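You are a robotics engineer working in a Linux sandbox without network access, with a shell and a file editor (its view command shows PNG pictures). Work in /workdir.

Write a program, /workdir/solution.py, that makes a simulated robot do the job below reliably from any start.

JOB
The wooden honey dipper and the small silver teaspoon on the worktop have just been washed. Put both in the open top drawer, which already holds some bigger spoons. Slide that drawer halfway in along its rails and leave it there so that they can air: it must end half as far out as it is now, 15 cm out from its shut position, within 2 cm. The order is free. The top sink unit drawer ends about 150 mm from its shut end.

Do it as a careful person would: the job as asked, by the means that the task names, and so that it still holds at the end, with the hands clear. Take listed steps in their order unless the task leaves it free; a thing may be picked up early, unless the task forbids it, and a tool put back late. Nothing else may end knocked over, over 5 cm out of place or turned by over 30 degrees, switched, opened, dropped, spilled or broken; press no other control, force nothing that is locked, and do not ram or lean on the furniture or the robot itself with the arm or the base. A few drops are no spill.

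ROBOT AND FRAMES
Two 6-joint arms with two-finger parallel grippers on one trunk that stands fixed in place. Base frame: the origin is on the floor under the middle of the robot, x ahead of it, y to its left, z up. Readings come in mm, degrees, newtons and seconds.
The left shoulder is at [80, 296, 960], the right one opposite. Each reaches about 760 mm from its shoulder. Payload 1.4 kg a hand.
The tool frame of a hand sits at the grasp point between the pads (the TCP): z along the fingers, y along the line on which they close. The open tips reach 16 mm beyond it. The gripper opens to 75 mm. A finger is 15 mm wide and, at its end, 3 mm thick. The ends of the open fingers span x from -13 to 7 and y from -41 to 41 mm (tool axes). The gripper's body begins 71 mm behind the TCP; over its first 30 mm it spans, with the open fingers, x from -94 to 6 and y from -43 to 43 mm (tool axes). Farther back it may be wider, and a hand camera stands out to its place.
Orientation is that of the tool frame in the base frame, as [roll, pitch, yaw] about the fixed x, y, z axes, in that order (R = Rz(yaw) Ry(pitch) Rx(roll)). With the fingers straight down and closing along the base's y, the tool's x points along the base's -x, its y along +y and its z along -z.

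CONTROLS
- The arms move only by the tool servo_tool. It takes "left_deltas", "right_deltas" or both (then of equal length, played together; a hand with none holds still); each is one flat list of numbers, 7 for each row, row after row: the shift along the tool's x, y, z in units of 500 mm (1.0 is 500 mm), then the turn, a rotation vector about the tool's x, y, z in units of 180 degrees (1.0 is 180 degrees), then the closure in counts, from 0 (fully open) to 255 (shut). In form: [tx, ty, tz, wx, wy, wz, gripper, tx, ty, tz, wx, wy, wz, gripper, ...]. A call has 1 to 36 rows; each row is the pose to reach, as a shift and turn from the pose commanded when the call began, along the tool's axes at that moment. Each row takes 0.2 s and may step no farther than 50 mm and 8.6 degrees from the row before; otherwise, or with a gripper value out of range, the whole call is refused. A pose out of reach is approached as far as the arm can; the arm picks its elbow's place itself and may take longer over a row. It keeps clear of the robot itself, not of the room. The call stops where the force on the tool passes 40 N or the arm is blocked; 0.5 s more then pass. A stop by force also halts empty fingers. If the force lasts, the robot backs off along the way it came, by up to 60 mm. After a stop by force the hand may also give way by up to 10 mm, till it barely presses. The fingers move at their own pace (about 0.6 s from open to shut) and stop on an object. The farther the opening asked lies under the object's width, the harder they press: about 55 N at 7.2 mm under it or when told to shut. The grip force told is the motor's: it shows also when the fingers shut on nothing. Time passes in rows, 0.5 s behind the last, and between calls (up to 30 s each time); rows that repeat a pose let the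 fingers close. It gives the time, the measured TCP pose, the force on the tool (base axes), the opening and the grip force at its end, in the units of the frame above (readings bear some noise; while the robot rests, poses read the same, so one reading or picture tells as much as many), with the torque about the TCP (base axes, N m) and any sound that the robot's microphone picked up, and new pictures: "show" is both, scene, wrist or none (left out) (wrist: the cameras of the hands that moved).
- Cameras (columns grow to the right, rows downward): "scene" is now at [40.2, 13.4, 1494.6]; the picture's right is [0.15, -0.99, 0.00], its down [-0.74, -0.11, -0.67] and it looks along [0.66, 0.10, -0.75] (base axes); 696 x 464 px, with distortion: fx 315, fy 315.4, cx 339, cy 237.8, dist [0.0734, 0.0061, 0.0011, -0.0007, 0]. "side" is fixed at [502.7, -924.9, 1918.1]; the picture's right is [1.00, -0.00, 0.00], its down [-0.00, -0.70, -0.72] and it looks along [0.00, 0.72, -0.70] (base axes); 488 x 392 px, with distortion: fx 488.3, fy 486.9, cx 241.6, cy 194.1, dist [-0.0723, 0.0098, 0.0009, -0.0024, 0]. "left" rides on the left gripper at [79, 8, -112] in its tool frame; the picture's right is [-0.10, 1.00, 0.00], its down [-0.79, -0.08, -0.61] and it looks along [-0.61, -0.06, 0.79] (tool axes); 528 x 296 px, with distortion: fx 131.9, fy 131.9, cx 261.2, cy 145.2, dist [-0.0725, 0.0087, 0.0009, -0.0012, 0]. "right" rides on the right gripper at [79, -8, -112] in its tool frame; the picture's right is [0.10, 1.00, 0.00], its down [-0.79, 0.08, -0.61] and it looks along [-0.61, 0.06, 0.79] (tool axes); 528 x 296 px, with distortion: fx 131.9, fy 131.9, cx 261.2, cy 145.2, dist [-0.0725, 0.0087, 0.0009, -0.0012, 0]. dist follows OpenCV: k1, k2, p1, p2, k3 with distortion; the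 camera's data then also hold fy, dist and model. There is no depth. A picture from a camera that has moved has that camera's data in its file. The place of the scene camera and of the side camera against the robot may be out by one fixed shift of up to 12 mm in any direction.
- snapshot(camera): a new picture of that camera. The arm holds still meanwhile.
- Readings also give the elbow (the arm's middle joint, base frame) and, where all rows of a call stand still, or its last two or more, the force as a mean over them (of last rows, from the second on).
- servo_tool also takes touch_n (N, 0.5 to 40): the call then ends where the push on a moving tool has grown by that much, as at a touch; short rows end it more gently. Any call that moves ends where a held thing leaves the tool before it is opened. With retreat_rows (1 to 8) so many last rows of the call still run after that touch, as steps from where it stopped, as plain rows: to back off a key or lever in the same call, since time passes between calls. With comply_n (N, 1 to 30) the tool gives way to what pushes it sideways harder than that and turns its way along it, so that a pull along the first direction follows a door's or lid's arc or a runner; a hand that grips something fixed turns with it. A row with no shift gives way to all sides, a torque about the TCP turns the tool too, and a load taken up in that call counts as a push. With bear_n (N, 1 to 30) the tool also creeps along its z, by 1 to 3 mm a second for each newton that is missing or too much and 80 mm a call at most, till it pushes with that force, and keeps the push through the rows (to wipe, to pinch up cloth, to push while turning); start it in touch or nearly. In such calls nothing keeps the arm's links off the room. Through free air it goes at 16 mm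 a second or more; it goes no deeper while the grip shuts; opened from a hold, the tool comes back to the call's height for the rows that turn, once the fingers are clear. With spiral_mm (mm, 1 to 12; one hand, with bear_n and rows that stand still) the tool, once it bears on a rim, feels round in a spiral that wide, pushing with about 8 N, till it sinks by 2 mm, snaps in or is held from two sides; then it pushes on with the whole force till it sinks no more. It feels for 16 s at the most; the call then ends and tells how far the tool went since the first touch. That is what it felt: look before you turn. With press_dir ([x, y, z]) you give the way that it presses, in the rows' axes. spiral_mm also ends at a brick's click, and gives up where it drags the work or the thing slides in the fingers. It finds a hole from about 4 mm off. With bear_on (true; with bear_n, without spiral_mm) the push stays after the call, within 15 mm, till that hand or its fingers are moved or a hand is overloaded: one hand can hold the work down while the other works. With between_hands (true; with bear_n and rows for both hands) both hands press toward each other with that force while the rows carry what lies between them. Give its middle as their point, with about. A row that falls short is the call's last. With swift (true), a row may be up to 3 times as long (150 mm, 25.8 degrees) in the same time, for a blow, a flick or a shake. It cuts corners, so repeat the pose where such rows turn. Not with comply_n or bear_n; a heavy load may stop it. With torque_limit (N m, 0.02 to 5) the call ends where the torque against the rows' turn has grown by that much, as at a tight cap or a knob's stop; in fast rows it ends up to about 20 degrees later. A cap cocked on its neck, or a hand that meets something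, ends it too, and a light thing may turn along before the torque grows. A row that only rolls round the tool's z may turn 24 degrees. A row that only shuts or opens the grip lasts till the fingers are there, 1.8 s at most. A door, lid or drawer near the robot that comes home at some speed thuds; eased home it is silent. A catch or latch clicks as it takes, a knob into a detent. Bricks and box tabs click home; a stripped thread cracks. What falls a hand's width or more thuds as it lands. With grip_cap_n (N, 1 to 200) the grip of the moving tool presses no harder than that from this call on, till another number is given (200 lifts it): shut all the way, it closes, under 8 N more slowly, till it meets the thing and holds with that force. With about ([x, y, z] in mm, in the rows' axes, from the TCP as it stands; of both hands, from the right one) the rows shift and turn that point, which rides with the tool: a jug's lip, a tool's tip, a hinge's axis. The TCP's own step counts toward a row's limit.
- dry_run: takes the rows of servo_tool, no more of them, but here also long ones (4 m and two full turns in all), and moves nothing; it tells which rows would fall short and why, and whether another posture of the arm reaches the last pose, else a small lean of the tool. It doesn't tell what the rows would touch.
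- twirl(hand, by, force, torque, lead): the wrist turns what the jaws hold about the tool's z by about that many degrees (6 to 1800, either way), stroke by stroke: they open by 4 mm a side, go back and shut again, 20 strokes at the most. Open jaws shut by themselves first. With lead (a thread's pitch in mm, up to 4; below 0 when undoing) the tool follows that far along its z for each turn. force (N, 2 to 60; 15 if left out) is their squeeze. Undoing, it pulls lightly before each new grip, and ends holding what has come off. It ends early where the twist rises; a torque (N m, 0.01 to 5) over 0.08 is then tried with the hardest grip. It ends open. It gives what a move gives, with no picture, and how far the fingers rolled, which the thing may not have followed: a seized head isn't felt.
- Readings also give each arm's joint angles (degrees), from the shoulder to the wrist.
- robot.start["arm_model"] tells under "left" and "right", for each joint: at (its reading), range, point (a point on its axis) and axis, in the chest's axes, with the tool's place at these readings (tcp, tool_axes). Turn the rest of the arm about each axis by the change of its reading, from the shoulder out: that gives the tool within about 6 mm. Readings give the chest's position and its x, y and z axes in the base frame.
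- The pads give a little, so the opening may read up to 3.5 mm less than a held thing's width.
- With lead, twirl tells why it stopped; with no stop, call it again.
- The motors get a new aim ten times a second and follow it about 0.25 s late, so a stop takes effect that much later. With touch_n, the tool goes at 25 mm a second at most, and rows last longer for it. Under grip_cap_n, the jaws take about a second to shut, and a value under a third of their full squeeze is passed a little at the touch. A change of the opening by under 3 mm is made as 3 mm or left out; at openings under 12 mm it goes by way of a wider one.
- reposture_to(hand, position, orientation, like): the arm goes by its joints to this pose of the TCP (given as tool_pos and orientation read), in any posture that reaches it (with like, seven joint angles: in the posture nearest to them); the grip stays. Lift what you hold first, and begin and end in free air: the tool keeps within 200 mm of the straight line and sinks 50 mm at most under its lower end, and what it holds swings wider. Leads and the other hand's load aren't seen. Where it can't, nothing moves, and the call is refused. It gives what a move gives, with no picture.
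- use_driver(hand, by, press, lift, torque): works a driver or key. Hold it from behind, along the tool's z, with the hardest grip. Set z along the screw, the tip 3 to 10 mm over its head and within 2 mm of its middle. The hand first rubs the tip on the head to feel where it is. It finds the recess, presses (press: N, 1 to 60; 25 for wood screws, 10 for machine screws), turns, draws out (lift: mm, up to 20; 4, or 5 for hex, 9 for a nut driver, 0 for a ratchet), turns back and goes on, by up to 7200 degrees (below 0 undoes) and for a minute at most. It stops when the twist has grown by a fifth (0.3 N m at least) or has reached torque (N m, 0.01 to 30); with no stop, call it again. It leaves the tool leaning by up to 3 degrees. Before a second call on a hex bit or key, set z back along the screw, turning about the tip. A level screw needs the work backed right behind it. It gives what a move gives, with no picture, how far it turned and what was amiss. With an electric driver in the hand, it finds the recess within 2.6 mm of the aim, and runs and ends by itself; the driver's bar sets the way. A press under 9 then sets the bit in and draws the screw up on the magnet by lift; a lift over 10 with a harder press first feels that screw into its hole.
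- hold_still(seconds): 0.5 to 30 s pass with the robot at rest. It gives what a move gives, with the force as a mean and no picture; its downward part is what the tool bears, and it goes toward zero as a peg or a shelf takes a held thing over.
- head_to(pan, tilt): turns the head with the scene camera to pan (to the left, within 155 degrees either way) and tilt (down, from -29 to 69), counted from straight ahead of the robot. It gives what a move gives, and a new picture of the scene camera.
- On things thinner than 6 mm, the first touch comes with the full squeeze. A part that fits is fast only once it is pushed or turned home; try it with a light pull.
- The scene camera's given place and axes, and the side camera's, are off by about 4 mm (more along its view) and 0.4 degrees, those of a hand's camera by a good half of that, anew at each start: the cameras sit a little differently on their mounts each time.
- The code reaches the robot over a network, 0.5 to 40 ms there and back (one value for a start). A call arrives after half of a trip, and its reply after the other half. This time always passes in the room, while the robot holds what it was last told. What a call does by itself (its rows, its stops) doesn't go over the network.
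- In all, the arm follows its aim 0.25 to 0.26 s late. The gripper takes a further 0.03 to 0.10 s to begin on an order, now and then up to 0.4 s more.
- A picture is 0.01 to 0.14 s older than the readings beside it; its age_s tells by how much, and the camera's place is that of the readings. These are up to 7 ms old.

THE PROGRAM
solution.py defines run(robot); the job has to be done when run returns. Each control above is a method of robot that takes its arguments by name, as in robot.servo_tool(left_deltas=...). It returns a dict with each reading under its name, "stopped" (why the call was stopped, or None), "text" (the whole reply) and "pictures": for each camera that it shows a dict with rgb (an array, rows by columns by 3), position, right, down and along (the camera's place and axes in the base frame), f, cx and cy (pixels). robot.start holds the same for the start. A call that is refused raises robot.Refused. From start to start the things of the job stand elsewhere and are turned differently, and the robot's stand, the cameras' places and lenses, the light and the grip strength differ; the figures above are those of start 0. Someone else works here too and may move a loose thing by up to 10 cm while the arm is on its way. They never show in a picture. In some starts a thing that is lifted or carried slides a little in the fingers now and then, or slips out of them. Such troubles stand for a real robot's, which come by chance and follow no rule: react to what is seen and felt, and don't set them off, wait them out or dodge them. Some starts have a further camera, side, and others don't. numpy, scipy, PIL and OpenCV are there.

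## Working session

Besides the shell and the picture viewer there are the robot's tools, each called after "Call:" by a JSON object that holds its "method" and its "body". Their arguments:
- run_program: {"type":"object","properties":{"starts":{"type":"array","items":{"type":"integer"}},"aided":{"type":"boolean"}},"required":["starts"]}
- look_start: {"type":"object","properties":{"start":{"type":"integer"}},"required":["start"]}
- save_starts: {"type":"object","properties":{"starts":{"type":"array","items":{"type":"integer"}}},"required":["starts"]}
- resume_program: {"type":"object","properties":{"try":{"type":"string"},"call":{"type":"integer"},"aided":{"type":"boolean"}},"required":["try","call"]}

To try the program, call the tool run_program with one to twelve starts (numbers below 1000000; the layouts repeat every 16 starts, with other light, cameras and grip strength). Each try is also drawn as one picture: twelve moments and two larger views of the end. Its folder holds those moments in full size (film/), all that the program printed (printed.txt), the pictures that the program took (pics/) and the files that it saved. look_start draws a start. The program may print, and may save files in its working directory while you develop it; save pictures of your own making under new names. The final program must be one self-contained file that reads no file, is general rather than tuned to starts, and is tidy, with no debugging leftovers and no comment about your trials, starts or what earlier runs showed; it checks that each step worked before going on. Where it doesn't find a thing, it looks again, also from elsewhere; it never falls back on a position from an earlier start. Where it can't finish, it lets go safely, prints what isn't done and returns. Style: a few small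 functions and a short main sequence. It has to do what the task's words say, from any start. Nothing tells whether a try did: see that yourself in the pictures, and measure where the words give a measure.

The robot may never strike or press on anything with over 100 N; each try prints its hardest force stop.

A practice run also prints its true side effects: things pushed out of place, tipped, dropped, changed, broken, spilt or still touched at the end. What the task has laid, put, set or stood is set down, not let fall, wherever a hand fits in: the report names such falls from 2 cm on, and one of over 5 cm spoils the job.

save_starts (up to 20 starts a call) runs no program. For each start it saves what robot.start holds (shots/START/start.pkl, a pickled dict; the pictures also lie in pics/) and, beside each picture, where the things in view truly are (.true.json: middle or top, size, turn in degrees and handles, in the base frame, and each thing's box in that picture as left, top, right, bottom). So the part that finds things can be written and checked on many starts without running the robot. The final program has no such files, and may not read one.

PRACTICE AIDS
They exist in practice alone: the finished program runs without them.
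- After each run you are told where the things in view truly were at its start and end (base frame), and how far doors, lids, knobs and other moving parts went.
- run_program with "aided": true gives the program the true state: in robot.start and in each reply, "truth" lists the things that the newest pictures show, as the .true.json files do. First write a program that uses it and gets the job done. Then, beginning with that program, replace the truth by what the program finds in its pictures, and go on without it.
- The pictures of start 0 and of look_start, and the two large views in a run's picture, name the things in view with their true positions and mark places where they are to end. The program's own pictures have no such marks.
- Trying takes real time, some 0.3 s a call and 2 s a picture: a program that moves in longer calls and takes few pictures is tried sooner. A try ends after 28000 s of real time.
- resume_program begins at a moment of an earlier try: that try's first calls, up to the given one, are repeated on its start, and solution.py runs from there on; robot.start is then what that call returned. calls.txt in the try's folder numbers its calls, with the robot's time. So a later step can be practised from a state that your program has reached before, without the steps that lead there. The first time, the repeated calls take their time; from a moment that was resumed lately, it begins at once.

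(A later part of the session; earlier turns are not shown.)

View /workdir/runs/022_start48000/film.png

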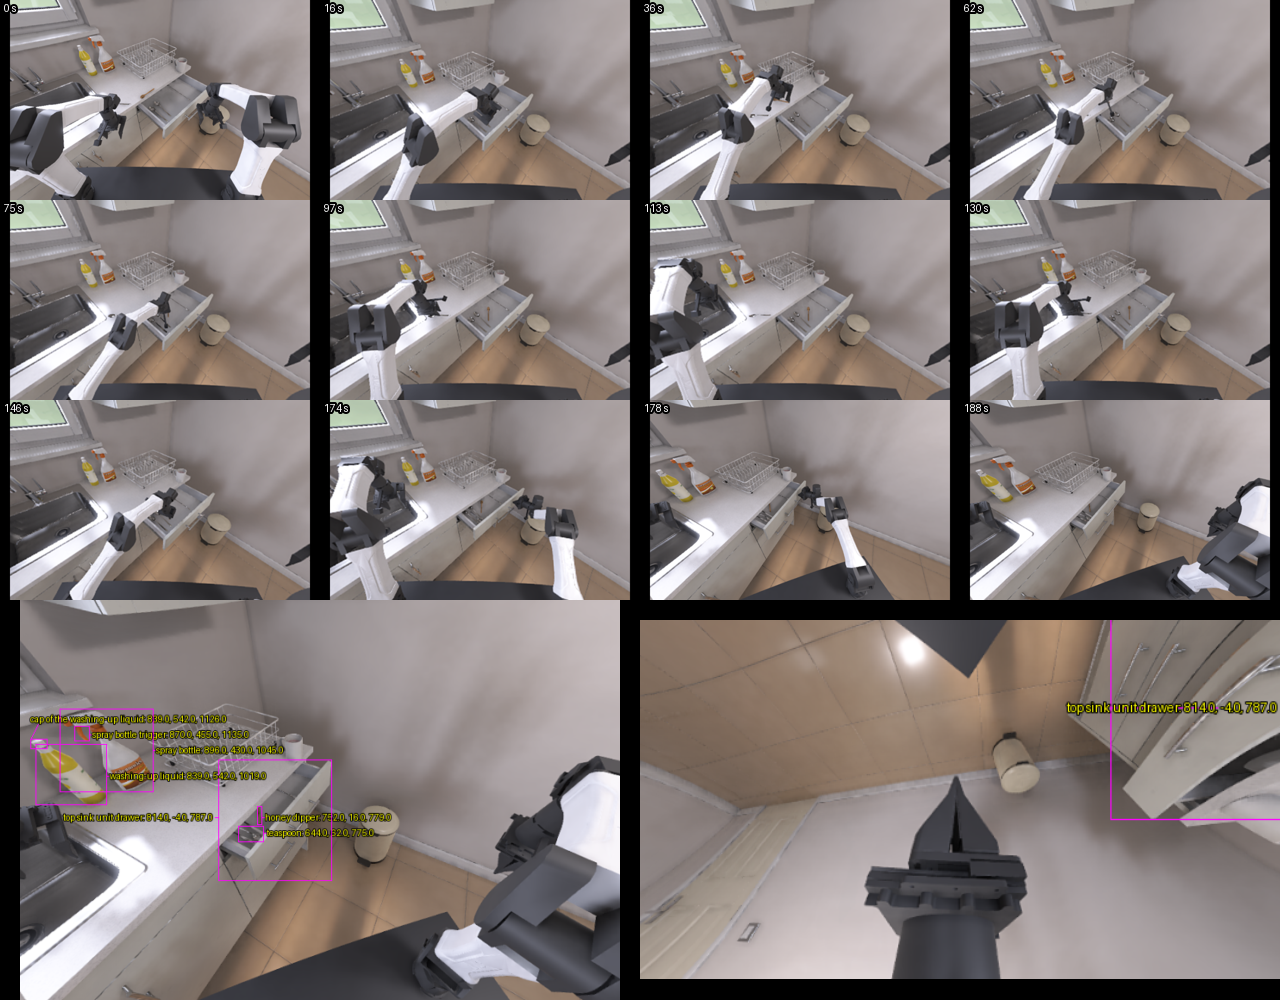

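View /workdir/runs/022_start48017/film.png

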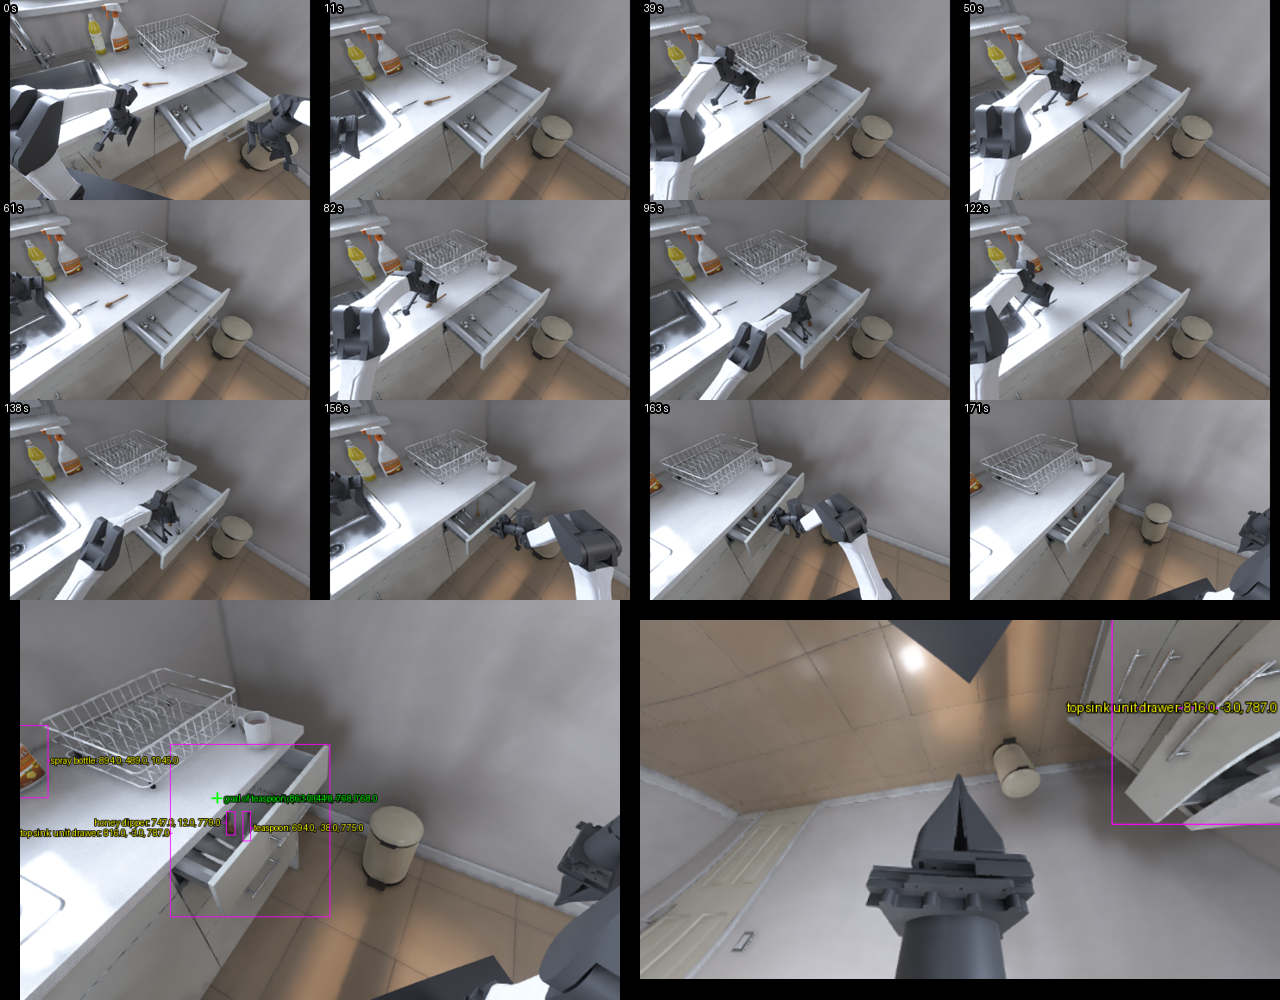

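View /workdir/runs/022_start48068/film.png

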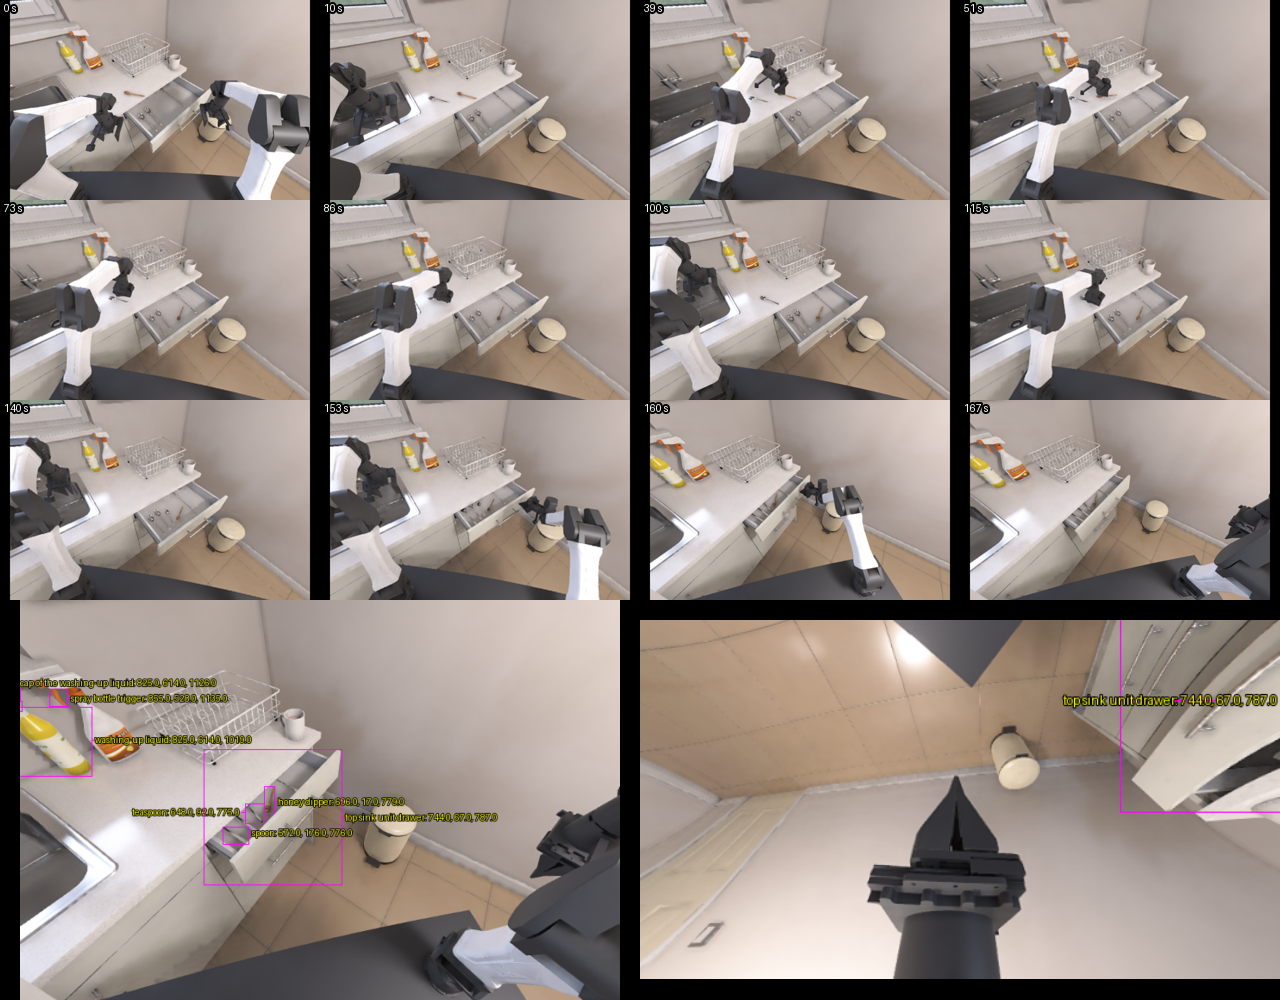

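```bash
cd /workdir && cmp solution.py dev/final_solution.py && cat > solution.py <<'EOF'
def run(robot):
    print('stopped:', robot.start.get('stopped'))
    print(robot.start.get('text'))
EOF
for d in runs/022_* runs/023_*; do echo "$d calls=$(wc -l < $d/calls.txt) left=$(ls $d/pics | grep -c 'left.png') scene=$(ls $d/pics | grep -c 'scene.png') :: $(ls $d/pics | grep png | grep -v '^000' | sed 's/_left.png/L/;s/_scene.png/S/;s/_right.png/R/' | tr '\n' ' ')"; done; echo; sed -n '/^# -* moving an arm/,$p' dev/final_solution.py | sed -n 60,340p
```

```text
runs/022_start48000 calls=83 left=11 scene=8 :: 006S 009L 012L 014L 017L 020L 023L 043L 047L 063S 066L 088L 091S 096S 098S 100S 103S 
runs/022_start48017 calls=77 left=9 scene=8 :: 006S 009L 012L 014L 017L 033S 036L 056L 060L 080L 083S 088S 090S 092S 095S 
runs/022_start48034 calls=64 left=9 scene=7 :: 006S 009L 012L 014L 017L 020L 040L 044L 064L 068S 073S 075S 077S 080S 
runs/022_start48051 calls=66 left=8 scene=7 :: 006S 009L 012L 014L 017L 038L 042L 066L 070S 075S 077S 079S 083S 
runs/022_start48068 calls=79 left=9 scene=8 :: 006S 009L 012L 014L 017L 038L 042L 060S 063L 082L 086S 091S 093S 095S 098S 
runs/022_start48085 calls=67 left=9 scene=7 :: 006S 009L 012L 014L 017L 020L 040L 044L 068L 072S 077S 079S 081S 084S 
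runs/022_start48102 calls=65 left=9 scene=7 :: 006S 009L 012L 014L 017L 037L 041L 044L 065L 069S 074S 076S 078S 081S 
runs/022_start48119 calls=64 left=9 scene=7 :: 006S 009L 012L 014L 017L 038L 042L 045L 064L 068S 073S 075S 077S 080S 
runs/023_start48136 calls=64 left=9 scene=7 :: 007S 010L 013L 015L 018L 038L 042L 044L 064L 068S 073S 075S 077S 081S 
runs/023_start48153 calls=63 left=8 scene=7 :: 006S 009L 012L 014L 017L 036L 040L 062L 066S 071S 073S 075S 078S 
runs/023_start48170 calls=66 left=8 scene=7 :: 006S 009L 012L 014L 017L 039L 043L 065L 069S 074S 076S 078S 082S 
runs/023_start48187 calls=66 left=9 scene=7 :: 007S 010L 013L 015L 018L 020L 042L 046L 067L 071S 076S 078S 080S 084S 
runs/023_start48204 calls=66 left=8 scene=7 :: 006S 009L 012L 014L 017L 038L 042L 066L 070S 075S 077S 079S 083S 
runs/023_start48221 calls=66 left=9 scene=8 :: 006S 009L 012L 015L 018L 038L 042L 045S 047L 067L 071S 076S 078S 080S 084S 
runs/023_start48238 calls=67 left=8 scene=7 :: 006S 009L 012L 014L 017L 038L 042L 067L 071S 076S 078S 080S 084S 
runs/023_start48255 calls=64 left=8 scene=7 :: 006S 009L 012L 014L 017L 037L 041L 063L 067S 072S 074S 076S 079S 

        self.open_to(width)
        self.play([self.aim] * (4 if width else 8), grip_cap_n=GRIP_FORCE)

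    def holds(self):
        return self.closure == 255 and 0.7 < self.now.width < 32

    def rise(self):
        """Lift the hand from where it starts to above the worktop's level."""
        low, high = (inverse(np.r_[self.now.p[:2], z], self.now.axes, self.side) for z in (TOP + 30, TOP + 105))
        self.follow([low, np.minimum(high, JOINT_HIGH - 3)])


# ---------------------------------------------------------------- the job

class Job:
    """What is known of the room, and the steps of the work."""

    def __init__(self, robot):
        self.robot, self.arms = robot, [Arm(robot, 'left'), Arm(robot, 'right')]
        self.things, self.looked_from, self.taken_at = {}, [], {}

    def find_unit(self):
        """Find the sink unit, and give the picking to the arm that is nearer to the free part of its worktop."""
        picture = self.robot.start['pictures']['scene']
        for arm in self.arms:
            arm.rise()
        for pan in (None, 0., 45., -45., 90.):
            if pan is not None:
                picture = self.robot.head_to(pan=pan, tilt=48.)['pictures']['scene']
            beliefs = [Belief(guess) for guess in guess_unit(picture)]
            fits = [belief.learn(picture)[1].sum() for belief in beliefs]
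            if max(fits) > 55:
                break
        else:
            raise Trouble('the sink unit is not to be seen')
        self.belief, self.eye = beliefs[np.argmax(fits)], camera_pose(picture)[0]
        self.arm, self.other = self.arms[::1 if self.belief.to_base(FREE_SPOT)[0][1] > 0 else -1]
        self.belief.side = self.arm.side
        self.camera = hand_view(self.robot.start['pictures'][self.arm.name], Reading(self.robot.start, self.arm.name))
        self.other.follow([FOLDED])

    def go(self, q):
        """Take the working arm, with what it holds, through free air to the joints q; an empty hand opens there."""
        if self.arm.holds():
            balls = np.r_[hand_balls(10, self.arm.side), self.grip.load()]
            self.arm.follow(plan_route(self.belief, self.arm.now.q, q, balls, PINCH), 25.)
        else:
            self.arm.follow(plan_route(self.belief, self.arm.now.q, q, hand_balls(self.arm.now.width, self.arm.side)))
            if self.arm.now.width < 70:
                self.arm.work_fingers(75)

    def park(self):
        self.go(plan_park(self.belief, self.belief.to_unit(self.eye)[0], self.arm.now.q))

    def learn(self, picture, hand=None):
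        """Take in the picture if the unit's edges fit it well. Gives its View and whether they did."""
        belief = self.belief.copy()
        fitted = belief.learn(picture, hand)[1].mean() > 0.38
        if fitted:
            self.belief = belief
        return self.belief.view(picture, hand), fitted

    def head_look(self, target):
        way = self.belief.to_base(np.array(target, float))[0] - self.eye
        tilt = np.degrees(np.arctan2(-way[2], np.hypot(*way[:2])))
        return self.learn(self.robot.head_to(pan=float(bearing(way)), tilt=float(min(tilt, 68)))['pictures']['scene'])

    def overview(self):
        """Move the working arm out of the way and look at the worktop and the drawer with the head."""
        self.park()
        return self.head_look((-130, 280, 880))[0]

    def hand_look(self, targets=None):
        """A picture from the hand, from a new place that shows the targets, or else from where it is."""
        if targets is not None:
            self.looked_from.append(plan_look(self.belief, self.camera, targets, self.arm.now.q, self.looked_from))
            self.go(self.looked_from[-1])
        return self.learn(self.robot.snapshot(camera=self.arm.name)['pictures'][self.arm.name], self.arm.now)

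    def survey(self):
        """Find the things, learn how the hand truly stands from the drawer's edges, and map the drawer's floor."""
        view = self.overview()
        self.things = {kind: spot(Patch(view, WORKTOP), kind) for kind in KINDS}
        patches = [Patch(view, DRAWER)]
        for _ in range(7):
            view, fitted = self.hand_look(spread((-250, 60), (100, 290), FLOOR + 40))
            patches += [Patch(view, DRAWER)] * int(fitted)
            if len(patches) == 4:
                self.floor = Floor(patches)
                return
        raise Trouble("the hand's camera doesn't make out the drawer")

    def search(self, kind):
        """Look for the kind with the head and then from several places with the hand; in the drawer too, if the
        fingers have been at it."""
        worktop, drawer = spread((-480, 310), (-60, 560), TOP + 2), spread((-230, 70), (200, 290), FLOOR + 2)
        carried = kind in self.taken_at
        for targets in [None] + 2 * [worktop, drawer if carried else worktop]:
            view = self.overview() if targets is None else self.hand_look(targets)[0]
            thing = spot(Patch(view, WORKTOP), kind) or carried and spot(self.floor.news(view), kind)
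            if thing:
                return thing
        raise Trouble(f'the {kind.name} is not to be seen')

    def on_worktop(self):
        return [thing for thing in self.things.values() if thing and thing.spot[2] == TOP]

    def choose_grip(self, thing):
        """The grip for the thing (or None), and the places for it that leave room for the one after it."""
        others, places = self.on_worktop(), berths(self.belief, self.floor)
        for other in others:
            places = leaving_room(places, plan_move(self.belief, other, (), places, self.floor)[1])
        balls = np.reshape([other.balls() for other in others], (-1, 4))
        return plan_move(self.belief, thing, balls, places, self.floor)[0], places

    def hover(self, thing):
        """Bring the open hand over the thing and look at it afresh, until it lies where the grip was chosen for."""
        for _ in range(4):
            self.grip, self.places = self.choose_grip(thing)
            if self.grip is None:
                self.draw_nearer(thing)
                raise Mishap(f'the {thing.kind.name} lies too far for a grip')
            p, axes = self.grip.pose(thing)
            self.go(self.belief.joints(raised(p, axes, LOOK), axes))
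            seen = spot(Patch(self.hand_look()[0], WORKTOP), thing.kind, thing)
            if seen is None:
                break
            if thing.gap(seen) < 15 and joint_margin(self.belief.joints(*self.grip.pose(seen))) > -2:
                return seen
            thing = seen
        raise Mishap(f'the {thing.kind.name} is no longer where it was seen')

    def lower(self, p, axes, press):
        """Bring the tool down to the pose, and on until it is aimed `press` mm below it."""
        for height in (30, 15, 7, 2, -2, -4, -4, -4, -6):
            now, aim = (self.belief.pose(q)[0][2] - p[2] for q in (self.arm.now.q, self.arm.aimed()))
            if aim < -press:
                return
            self.arm.nudge(self.belief.joints(raised(p, axes, max(height, now - aim - press - 2)), axes), 10.)

    def lift(self):
        p, axes = self.belief.pose(self.arm.now.q)
        self.arm.follow([self.belief.joints(raised(p, axes, height), axes) for height in (15, HOVER + 5)], 12.)

    def draw_nearer(self, thing):
        """Draw a thing that lies too far for a grip towards the arm with the fingertips."""
        p, axes, stroke = plan_rake(self.belief, thing)
        self.go(self.belief.joints(raised(p, axes, LOOK), axes))
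        self.arm.work_fingers(2)
        self.lower(p, axes, 12.)
        self.arm.shift(self.belief, stroke, 10.)
        self.lift()

    def check_hold(self):
        if not self.arm.holds():
            raise Mishap(f'the {self.grip.kind.name} is not in the hand')

    def pick(self, thing):
        """Take the thing off the worktop."""
        thing = self.hover(thing)
        pose = self.taken_at[thing.kind] = self.grip.pose(thing)
        self.arm.open_to(self.grip.opening)
        self.lower(*pose, 11.)
        self.arm.work_fingers(0)
        self.check_hold()
        self.lift()
        self.check_hold()

    def set_down(self, p, axes):
        """Carry the gripped thing to the tool's pose, and let go of it there."""
        self.go(self.belief.joints(raised(p, axes, HOVER), axes))
        self.check_hold()
        self.lower(p, axes, 2.)
        self.check_hold()
        self.arm.work_fingers(self.arm.now.width + 16)
        self.lift()

    def lay(self):
        """Lay the gripped thing in the drawer. Gives it as it is then seen, or else as the hand left it."""
        k, cost, p, axes = layings(self.belief, self.grip, self.places, self.floor)
        i = cost.argmin()
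        if np.isinf(cost[i]):
            raise Trouble(f'the drawer has no place for the {self.grip.kind.name}')
        u, v, heading, _ = self.places[k[i]]
        self.places[np.linalg.norm(self.places[:, :2] - (u, v), axis=1) < 30, 3] += 10  # after a mishap, go elsewhere
        self.set_down(p[i], axes[i])
        laid = Thing(self.grip.kind, (u, v, FLOOR), heading)
        return spot(self.floor.news(self.hand_look()[0]), laid.kind, laid) or laid

    def stow(self, kind):
        """Put the kind into the drawer, unless it already lies there."""
        thing = self.things.pop(kind, None)
        if not self.arm.holds():
            thing = thing or self.search(kind)
            if thing.spot[2] == TOP:
                self.pick(thing)
        self.things[kind] = self.lay() if self.arm.holds() else thing
        self.floor.add(self.things[kind])

    def check_worktop(self):
        """Take note of any thing that the head still sees on the worktop."""
        patch = Patch(self.overview(), WORKTOP)
        self.things.update({kind: thing for kind in KINDS if (thing := spot(patch, kind))})

    def measure_drawer(self, expected):
        """How far the drawer has been pushed in, from a head picture."""
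        for target in ((0, 150, 850), (-60, 200, 800), (60, 100, 850)):
            self.belief.expect_slid(expected)
            if self.head_look(target)[1]:
                return self.belief.x[Belief.SLID]
        raise Trouble("the drawer can't be made out")

    def slide_drawer(self):
        """Push the drawer's front with the free hand's shut tips, in ever shorter strokes, each measured by sight."""
        arm, rough, wanted = self.other, Belief(self.belief.x[Belief.UNIT], self.other.side), FOUND_OUT - WANTED_OUT
        p, axes = plan_push(rough)
        self.park()
        slid = rough.x[Belief.SLID] = self.belief.x[Belief.SLID]
        arm.open_to(0)
        arm.follow(plan_route(rough, arm.now.q, rough.joints(p + (slid - 50) * INWARD, axes), hand_balls(75, arm.side)))
        more = 40 + 0.8 * (wanted - slid)
        for _ in range(10):
            arm.shift(rough, more * INWARD, 8.)
            slid = self.measure_drawer(max(slid, rough.pose(arm.now.q)[0][1] - p[1]))
            more = 0.9 * (wanted - slid)
            if more < 3:
                break
        arm.shift(rough, -90 * INWARD, 15.)
        rough.x[Belief.SLID] = slid
        arm.follow(plan_route(rough, arm.now.q, FOLDED, hand_balls(0, arm.side)))
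        out = FOUND_OUT - self.measure_drawer(slid)
        if abs(out - WANTED_OUT) > 12:
            raise (Mishap if out > WANTED_OUT else Trouble)(f'the drawer stands {out:.0f} mm out')
        print(f'The drawer stands {out:.0f} mm out.')

    def recover(self):
        """After a mishap, free an empty hand of what is between its fingers, and lift it off what is under it."""
        with contextlib.suppress(Mishap):
            if self.arm.closure == 255 and not self.arm.holds():
                self.arm.work_fingers(RELEASE_OPENING)
            p = self.belief.pose(self.arm.now.q)[0]
            if p[2] < (TOP if p[1] > EDGE - 20 else FLOOR) + HOVER:
                self.lift()

    def let_go(self):
        """Put back what the hand still holds, and take the hand out of the way."""
        with contextlib.suppress(Trouble):
            if self.arm.holds():
                self.set_down(*self.taken_at[self.grip.kind])
            self.park()

    def persist(self, step, *details):
        """Do the step, and again after mishaps. Where it can't be done, let go and give the reason."""
        for tries_left in reversed(range(10)):
            try:
                return step(*details)
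            except Trouble as trouble:
                self.recover()
                if not (tries_left and isinstance(trouble, Mishap)):
                    self.let_go()
                    return trouble


def run(robot):
    job = Job(robot)
    try:
        job.find_unit()
    except Trouble as trouble:
        return print('Nothing is done:', trouble)
    if trouble := job.persist(job.survey):
        return print('Nothing is done:', trouble)
    troubles = {kind.name: job.persist(job.stow, kind) for kind in KINDS}
    job.persist(job.check_worktop)
    for thing in job.on_worktop():
        troubles[thing.kind.name] = job.persist(job.stow, thing.kind)
    troubles['drawer'] = job.persist(job.slide_drawer)
    for part, trouble in troubles.items():
        print(f'{part}: not done, as {trouble}' if trouble else f'{part}: done')
```

Call:
{"method": "resume_program", "body": {"try": "022_start48000", "call": 44}}

```text
start 48000: the program ran to its end; ended at 106 s after 0 calls; force stops 0; side effects: none; picture: runs/024_start48000/film.png
truly, at the start (base frame, mm): honey dipper middle [616.0, 77.0, 922.0], turned 139.0 degrees; top sink unit drawer inside top [756.0, -62.0, 768.0], turned -45.0 degrees; teaspoon middle [511.0, 252.0, 917.0], turned 95.0 degrees; top sink unit drawer middle [709.0, -109.0, 787.0], slid to 300.0 (shut 0.0, open 475.0); spoon middle [537.0, 0.0, 776.0], turned 48.0 degrees; spoon middle [587.0, -35.0, 776.0], turned 43.0 degrees
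truly, at the end (base frame, mm): honey dipper middle [647.0, -89.0, 779.0], turned -5.0 degrees; top sink unit drawer inside top [756.0, -62.0, 768.0], turned -45.0 degrees; teaspoon middle [512.0, 246.0, 917.0], turned 97.0 degrees; top sink unit drawer middle [709.0, -109.0, 787.0], slid to 300.0 (shut 0.0, open 475.0); spoon middle [537.0, 0.0, 776.0], turned 48.0 degrees; spoon middle [587.0, -35.0, 776.0], turned 43.0 degrees; spray bottle middle [896.0, 430.0, 1045.0], turned -45.0 degrees; washing-up liquid middle [839.0, 542.0, 1019.0], turned -45.0 degrees
truly, parts that move: top sink unit drawer slides from 0 (shut) to 475 (open) mm: 300 at the start, 300 to 300 on the way, 300 at the end; second sink unit drawer slides from 0 (shut) to 475 (open) mm: 0 at the start, 0 to 0 on the way, 0 at the end; spray bottle trigger turns from 0 (shut) to 20 (open) degrees: -0 at the start, -0 to -0 on the way, -0 at the end
stopped: stopped in row 7 (left hand): the held thing left the tool; the commanded pose is now the measured one
t: 106.3
left_tool_pos: [509.6, 246.1, 973.7]
left_orientation: [-171.8, -10.0, -84.6]
left_ft_force: [-0.3, -0.9, -0.1]
left_ft_torque: [0.04, -0.02, -0.01]
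left_gripper_width: 0.4
left_finger_force: 0.0
left_joint angles: [-2.1, 31.1, 0.0, 69.2, 70.8, 80.6, 94.7]
left_elbow: [216.1, 306.1, 1186.1]
right_tool_pos: [168.7, -488.0, 1035.2]
right_orientation: [-179.8, 10.0, 120.1]
right_ft_force: [0.0, -0.6, 0.0]
right_ft_torque: [-0.01, -0.02, 0.0]
right_gripper_width: 74.9
right_finger_force: 0.1
right_joint angles: [-59.9, -10.1, 0.0, 100.2, 79.9, 90.2, 0.0]
right_elbow: [47.1, -277.0, 1220.0]
left joints allow a turn about the tool's z of: [220.0, -20.0]
chest position: [0.2, -0.0, 960.0]
chest axes: [[1.0, 0.0, 0.0], [0.0, 1.0, 0.0], [0.0, 0.0, 1.0]]
head pan, tilt: [0.3, 45.2]
stopped in row 7 (left hand): the held thing left the tool; the commanded pose is now the measured one
```

Call:
{"method": "resume_program", "body": {"try": "022_start48017", "call": 21}}

```text
start 48017: the program ran to its end; ended at 52 s after 0 calls; force stops 0; side effects: none; picture: runs/025_start48017/film.png
truly, at the start (base frame, mm): honey dipper middle [641.0, 187.0, 922.0], turned 115.0 degrees; top sink unit drawer inside top [756.0, -62.0, 768.0], turned -45.0 degrees; teaspoon middle [598.0, 334.0, 917.0], turned 139.0 degrees; top sink unit drawer middle [709.0, -109.0, 787.0], slid to 300.0 (shut 0.0, open 475.0); spoon middle [537.0, 0.0, 776.0], turned 48.0 degrees; spoon middle [587.0, -35.0, 776.0], turned 43.0 degrees
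truly, at the end (base frame, mm): honey dipper middle [642.0, 191.0, 922.0], turned 132.0 degrees; top sink unit drawer inside top [756.0, -62.0, 768.0], turned -45.0 degrees; teaspoon middle [598.0, 334.0, 917.0], turned 139.0 degrees; top sink unit drawer middle [709.0, -109.0, 787.0], slid to 300.0 (shut 0.0, open 475.0); spoon middle [537.0, 0.0, 776.0], turned 48.0 degrees; spoon middle [587.0, -35.0, 776.0], turned 43.0 degrees; spray bottle middle [894.0, 489.0, 1045.0], turned -45.0 degrees; dish rack middle [1014.0, 157.0, 973.0], turned -45.0 degrees; spray bottle trigger middle [868.0, 515.0, 1135.0], turned to -0.0 degrees (shut 0.0, open 20.0); used mug middle [922.0, -119.0, 957.0], turned 45.0 degrees; bar spoon middle [792.0, -170.0, 771.0], turned 44.0 degrees
truly, parts that move: top sink unit drawer slides from 0 (shut) to 475 (open) mm: 300 at the start, 300 to 300 on the way, 300 at the end; spray bottle trigger turns from 0 (shut) to 20 (open) degrees: -0 at the start, -0 to -0 on the way, -0 at the end; second sink unit drawer slides from 0 (shut) to 475 (open) mm: 0 at the start, 0 to 0 on the way, 0 at the end
stopped: stopped in row 7 (left hand): the held thing left the tool; the commanded pose is now the measured one
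t: 51.9
left_tool_pos: [622.4, 207.8, 966.3]
left_orientation: [175.1, 40.7, 132.0]
left_ft_force: [-0.6, -0.8, -2.8]
left_ft_torque: [0.06, -0.05, 0.08]
left_gripper_width: 0.2
left_finger_force: 0.1
left_joint angles: [5.3, 46.8, 0.0, 47.8, 50.1, 67.8, -33.8]
left_elbow: [270.8, 280.0, 1141.1]
right_tool_pos: [168.1, -488.5, 1035.2]
right_orientation: [-179.5, 9.6, 120.2]
right_ft_force: [0.5, -1.7, 0.9]
right_ft_torque: [0.0, 0.02, 0.0]
right_gripper_width: 75.0
right_finger_force: 0.1
right_joint angles: [-59.8, -9.7, 0.0, 99.9, 80.2, 90.5, 0.1]
right_elbow: [47.9, -279.1, 1220.1]
left joints allow a turn about the tool's z of: [80.0, -150.0]
chest position: [-0.1, -0.0, 960.2]
chest axes: [[1.0, 0.0, 0.0], [0.0, 1.0, 0.0], [0.0, 0.0, 1.0]]
head pan, tilt: [-1.2, 45.6]
stopped in row 7 (left hand): the held thing left the tool; the commanded pose is now the measured one
```

Call:
{"method": "resume_program", "body": {"try": "022_start48068", "call": 42}}

```text
start 48068: the program ran to its end; ended at 90 s after 0 calls; force stops 0; side effects: none; picture: runs/026_start48068/film.png
truly, at the start (base frame, mm): honey dipper middle [590.0, 159.0, 922.0], turned 79.0 degrees; top sink unit drawer inside top [686.0, 9.0, 768.0], turned -45.0 degrees; teaspoon middle [530.0, 330.0, 917.0], turned 85.0 degrees; top sink unit drawer middle [639.0, -38.0, 787.0], slid to 300.0 (shut 0.0, open 475.0); spoon middle [467.0, 71.0, 776.0], turned 48.0 degrees; spoon middle [516.0, 35.0, 776.0], turned 43.0 degrees; bar spoon middle [721.0, -99.0, 771.0], turned 44.0 degrees
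truly, at the end (base frame, mm): honey dipper middle [590.0, -88.0, 779.0], turned 161.0 degrees; top sink unit drawer inside top [686.0, 9.0, 768.0], turned -45.0 degrees; teaspoon middle [536.0, 257.0, 917.0], turned 73.0 degrees; top sink unit drawer middle [639.0, -38.0, 787.0], slid to 300.0 (shut 0.0, open 475.0); spoon middle [467.0, 71.0, 776.0], turned 48.0 degrees; spoon middle [516.0, 35.0, 776.0], turned 43.0 degrees; spray bottle middle [881.0, 502.0, 1045.0], turned -45.0 degrees; bar spoon middle [721.0, -99.0, 771.0], turned 44.0 degrees
truly, parts that move: top sink unit drawer slides from 0 (shut) to 475 (open) mm: 300 at the start, 300 to 300 on the way, 300 at the end; second sink unit drawer slides from 0 (shut) to 475 (open) mm: 0 at the start, 0 to 0 on the way, 0 at the end; spray bottle trigger turns from 0 (shut) to 20 (open) degrees: -0 at the start, -0 to -0 on the way, -0 at the end
stopped: stopped in row 5 (left hand): the held thing left the tool; the commanded pose is now the measured one
t: 90.2
left_tool_pos: [544.1, 236.2, 988.2]
left_orientation: [162.8, -0.7, 82.7]
left_ft_force: [0.9, 0.1, 0.7]
left_ft_torque: [0.01, 0.01, -0.04]
left_gripper_width: 0.0
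left_finger_force: 44.1
left_joint angles: [13.5, 34.9, 0.0, 59.7, 68.4, 92.5, -84.3]
left_elbow: [225.8, 259.9, 1177.1]
right_tool_pos: [166.8, -490.0, 1036.0]
right_orientation: [-179.8, 9.9, 120.1]
right_ft_force: [1.0, -0.3, 1.6]
right_ft_torque: [0.01, -0.01, -0.02]
right_gripper_width: 74.9
right_finger_force: 0.1
right_joint angles: [-60.5, -9.8, 0.0, 99.8, 80.1, 90.1, -0.5]
right_elbow: [48.0, -277.7, 1220.0]
left joints allow a turn about the tool's z of: [30.0, -210.0]
chest position: [-0.1, -0.0, 960.1]
chest axes: [[1.0, 0.0, 0.0], [0.0, 1.0, 0.0], [0.0, 0.0, 1.0]]
head pan, tilt: [8.7, 48.7]
stopped in row 5 (left hand): the held thing left the tool; the commanded pose is now the measured one
```

```bash
cd /workdir && cp dev/final_solution.py solution.py && for d in runs/022_* runs/023_*; do cmp -s $d/solution.py solution.py && echo -n "same " || echo -n "DIFF "; done; echo; python3 -c "import solution; print(solution.run)"; wc -l solution.py; cat runs/022_*/printed.txt runs/023_*/printed.txt | sort | uniq -c
```

```text
same same same same same same same same same same same same same same same same 
<function run at 0x7f305e1732e0>
1200 solution.py
      8 The drawer stands 150 mm out.
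      6 The drawer stands 151 mm out.
      2 The drawer stands 152 mm out.
     16 drawer: done
     16 honey dipper: done
     16 teaspoon: done
```

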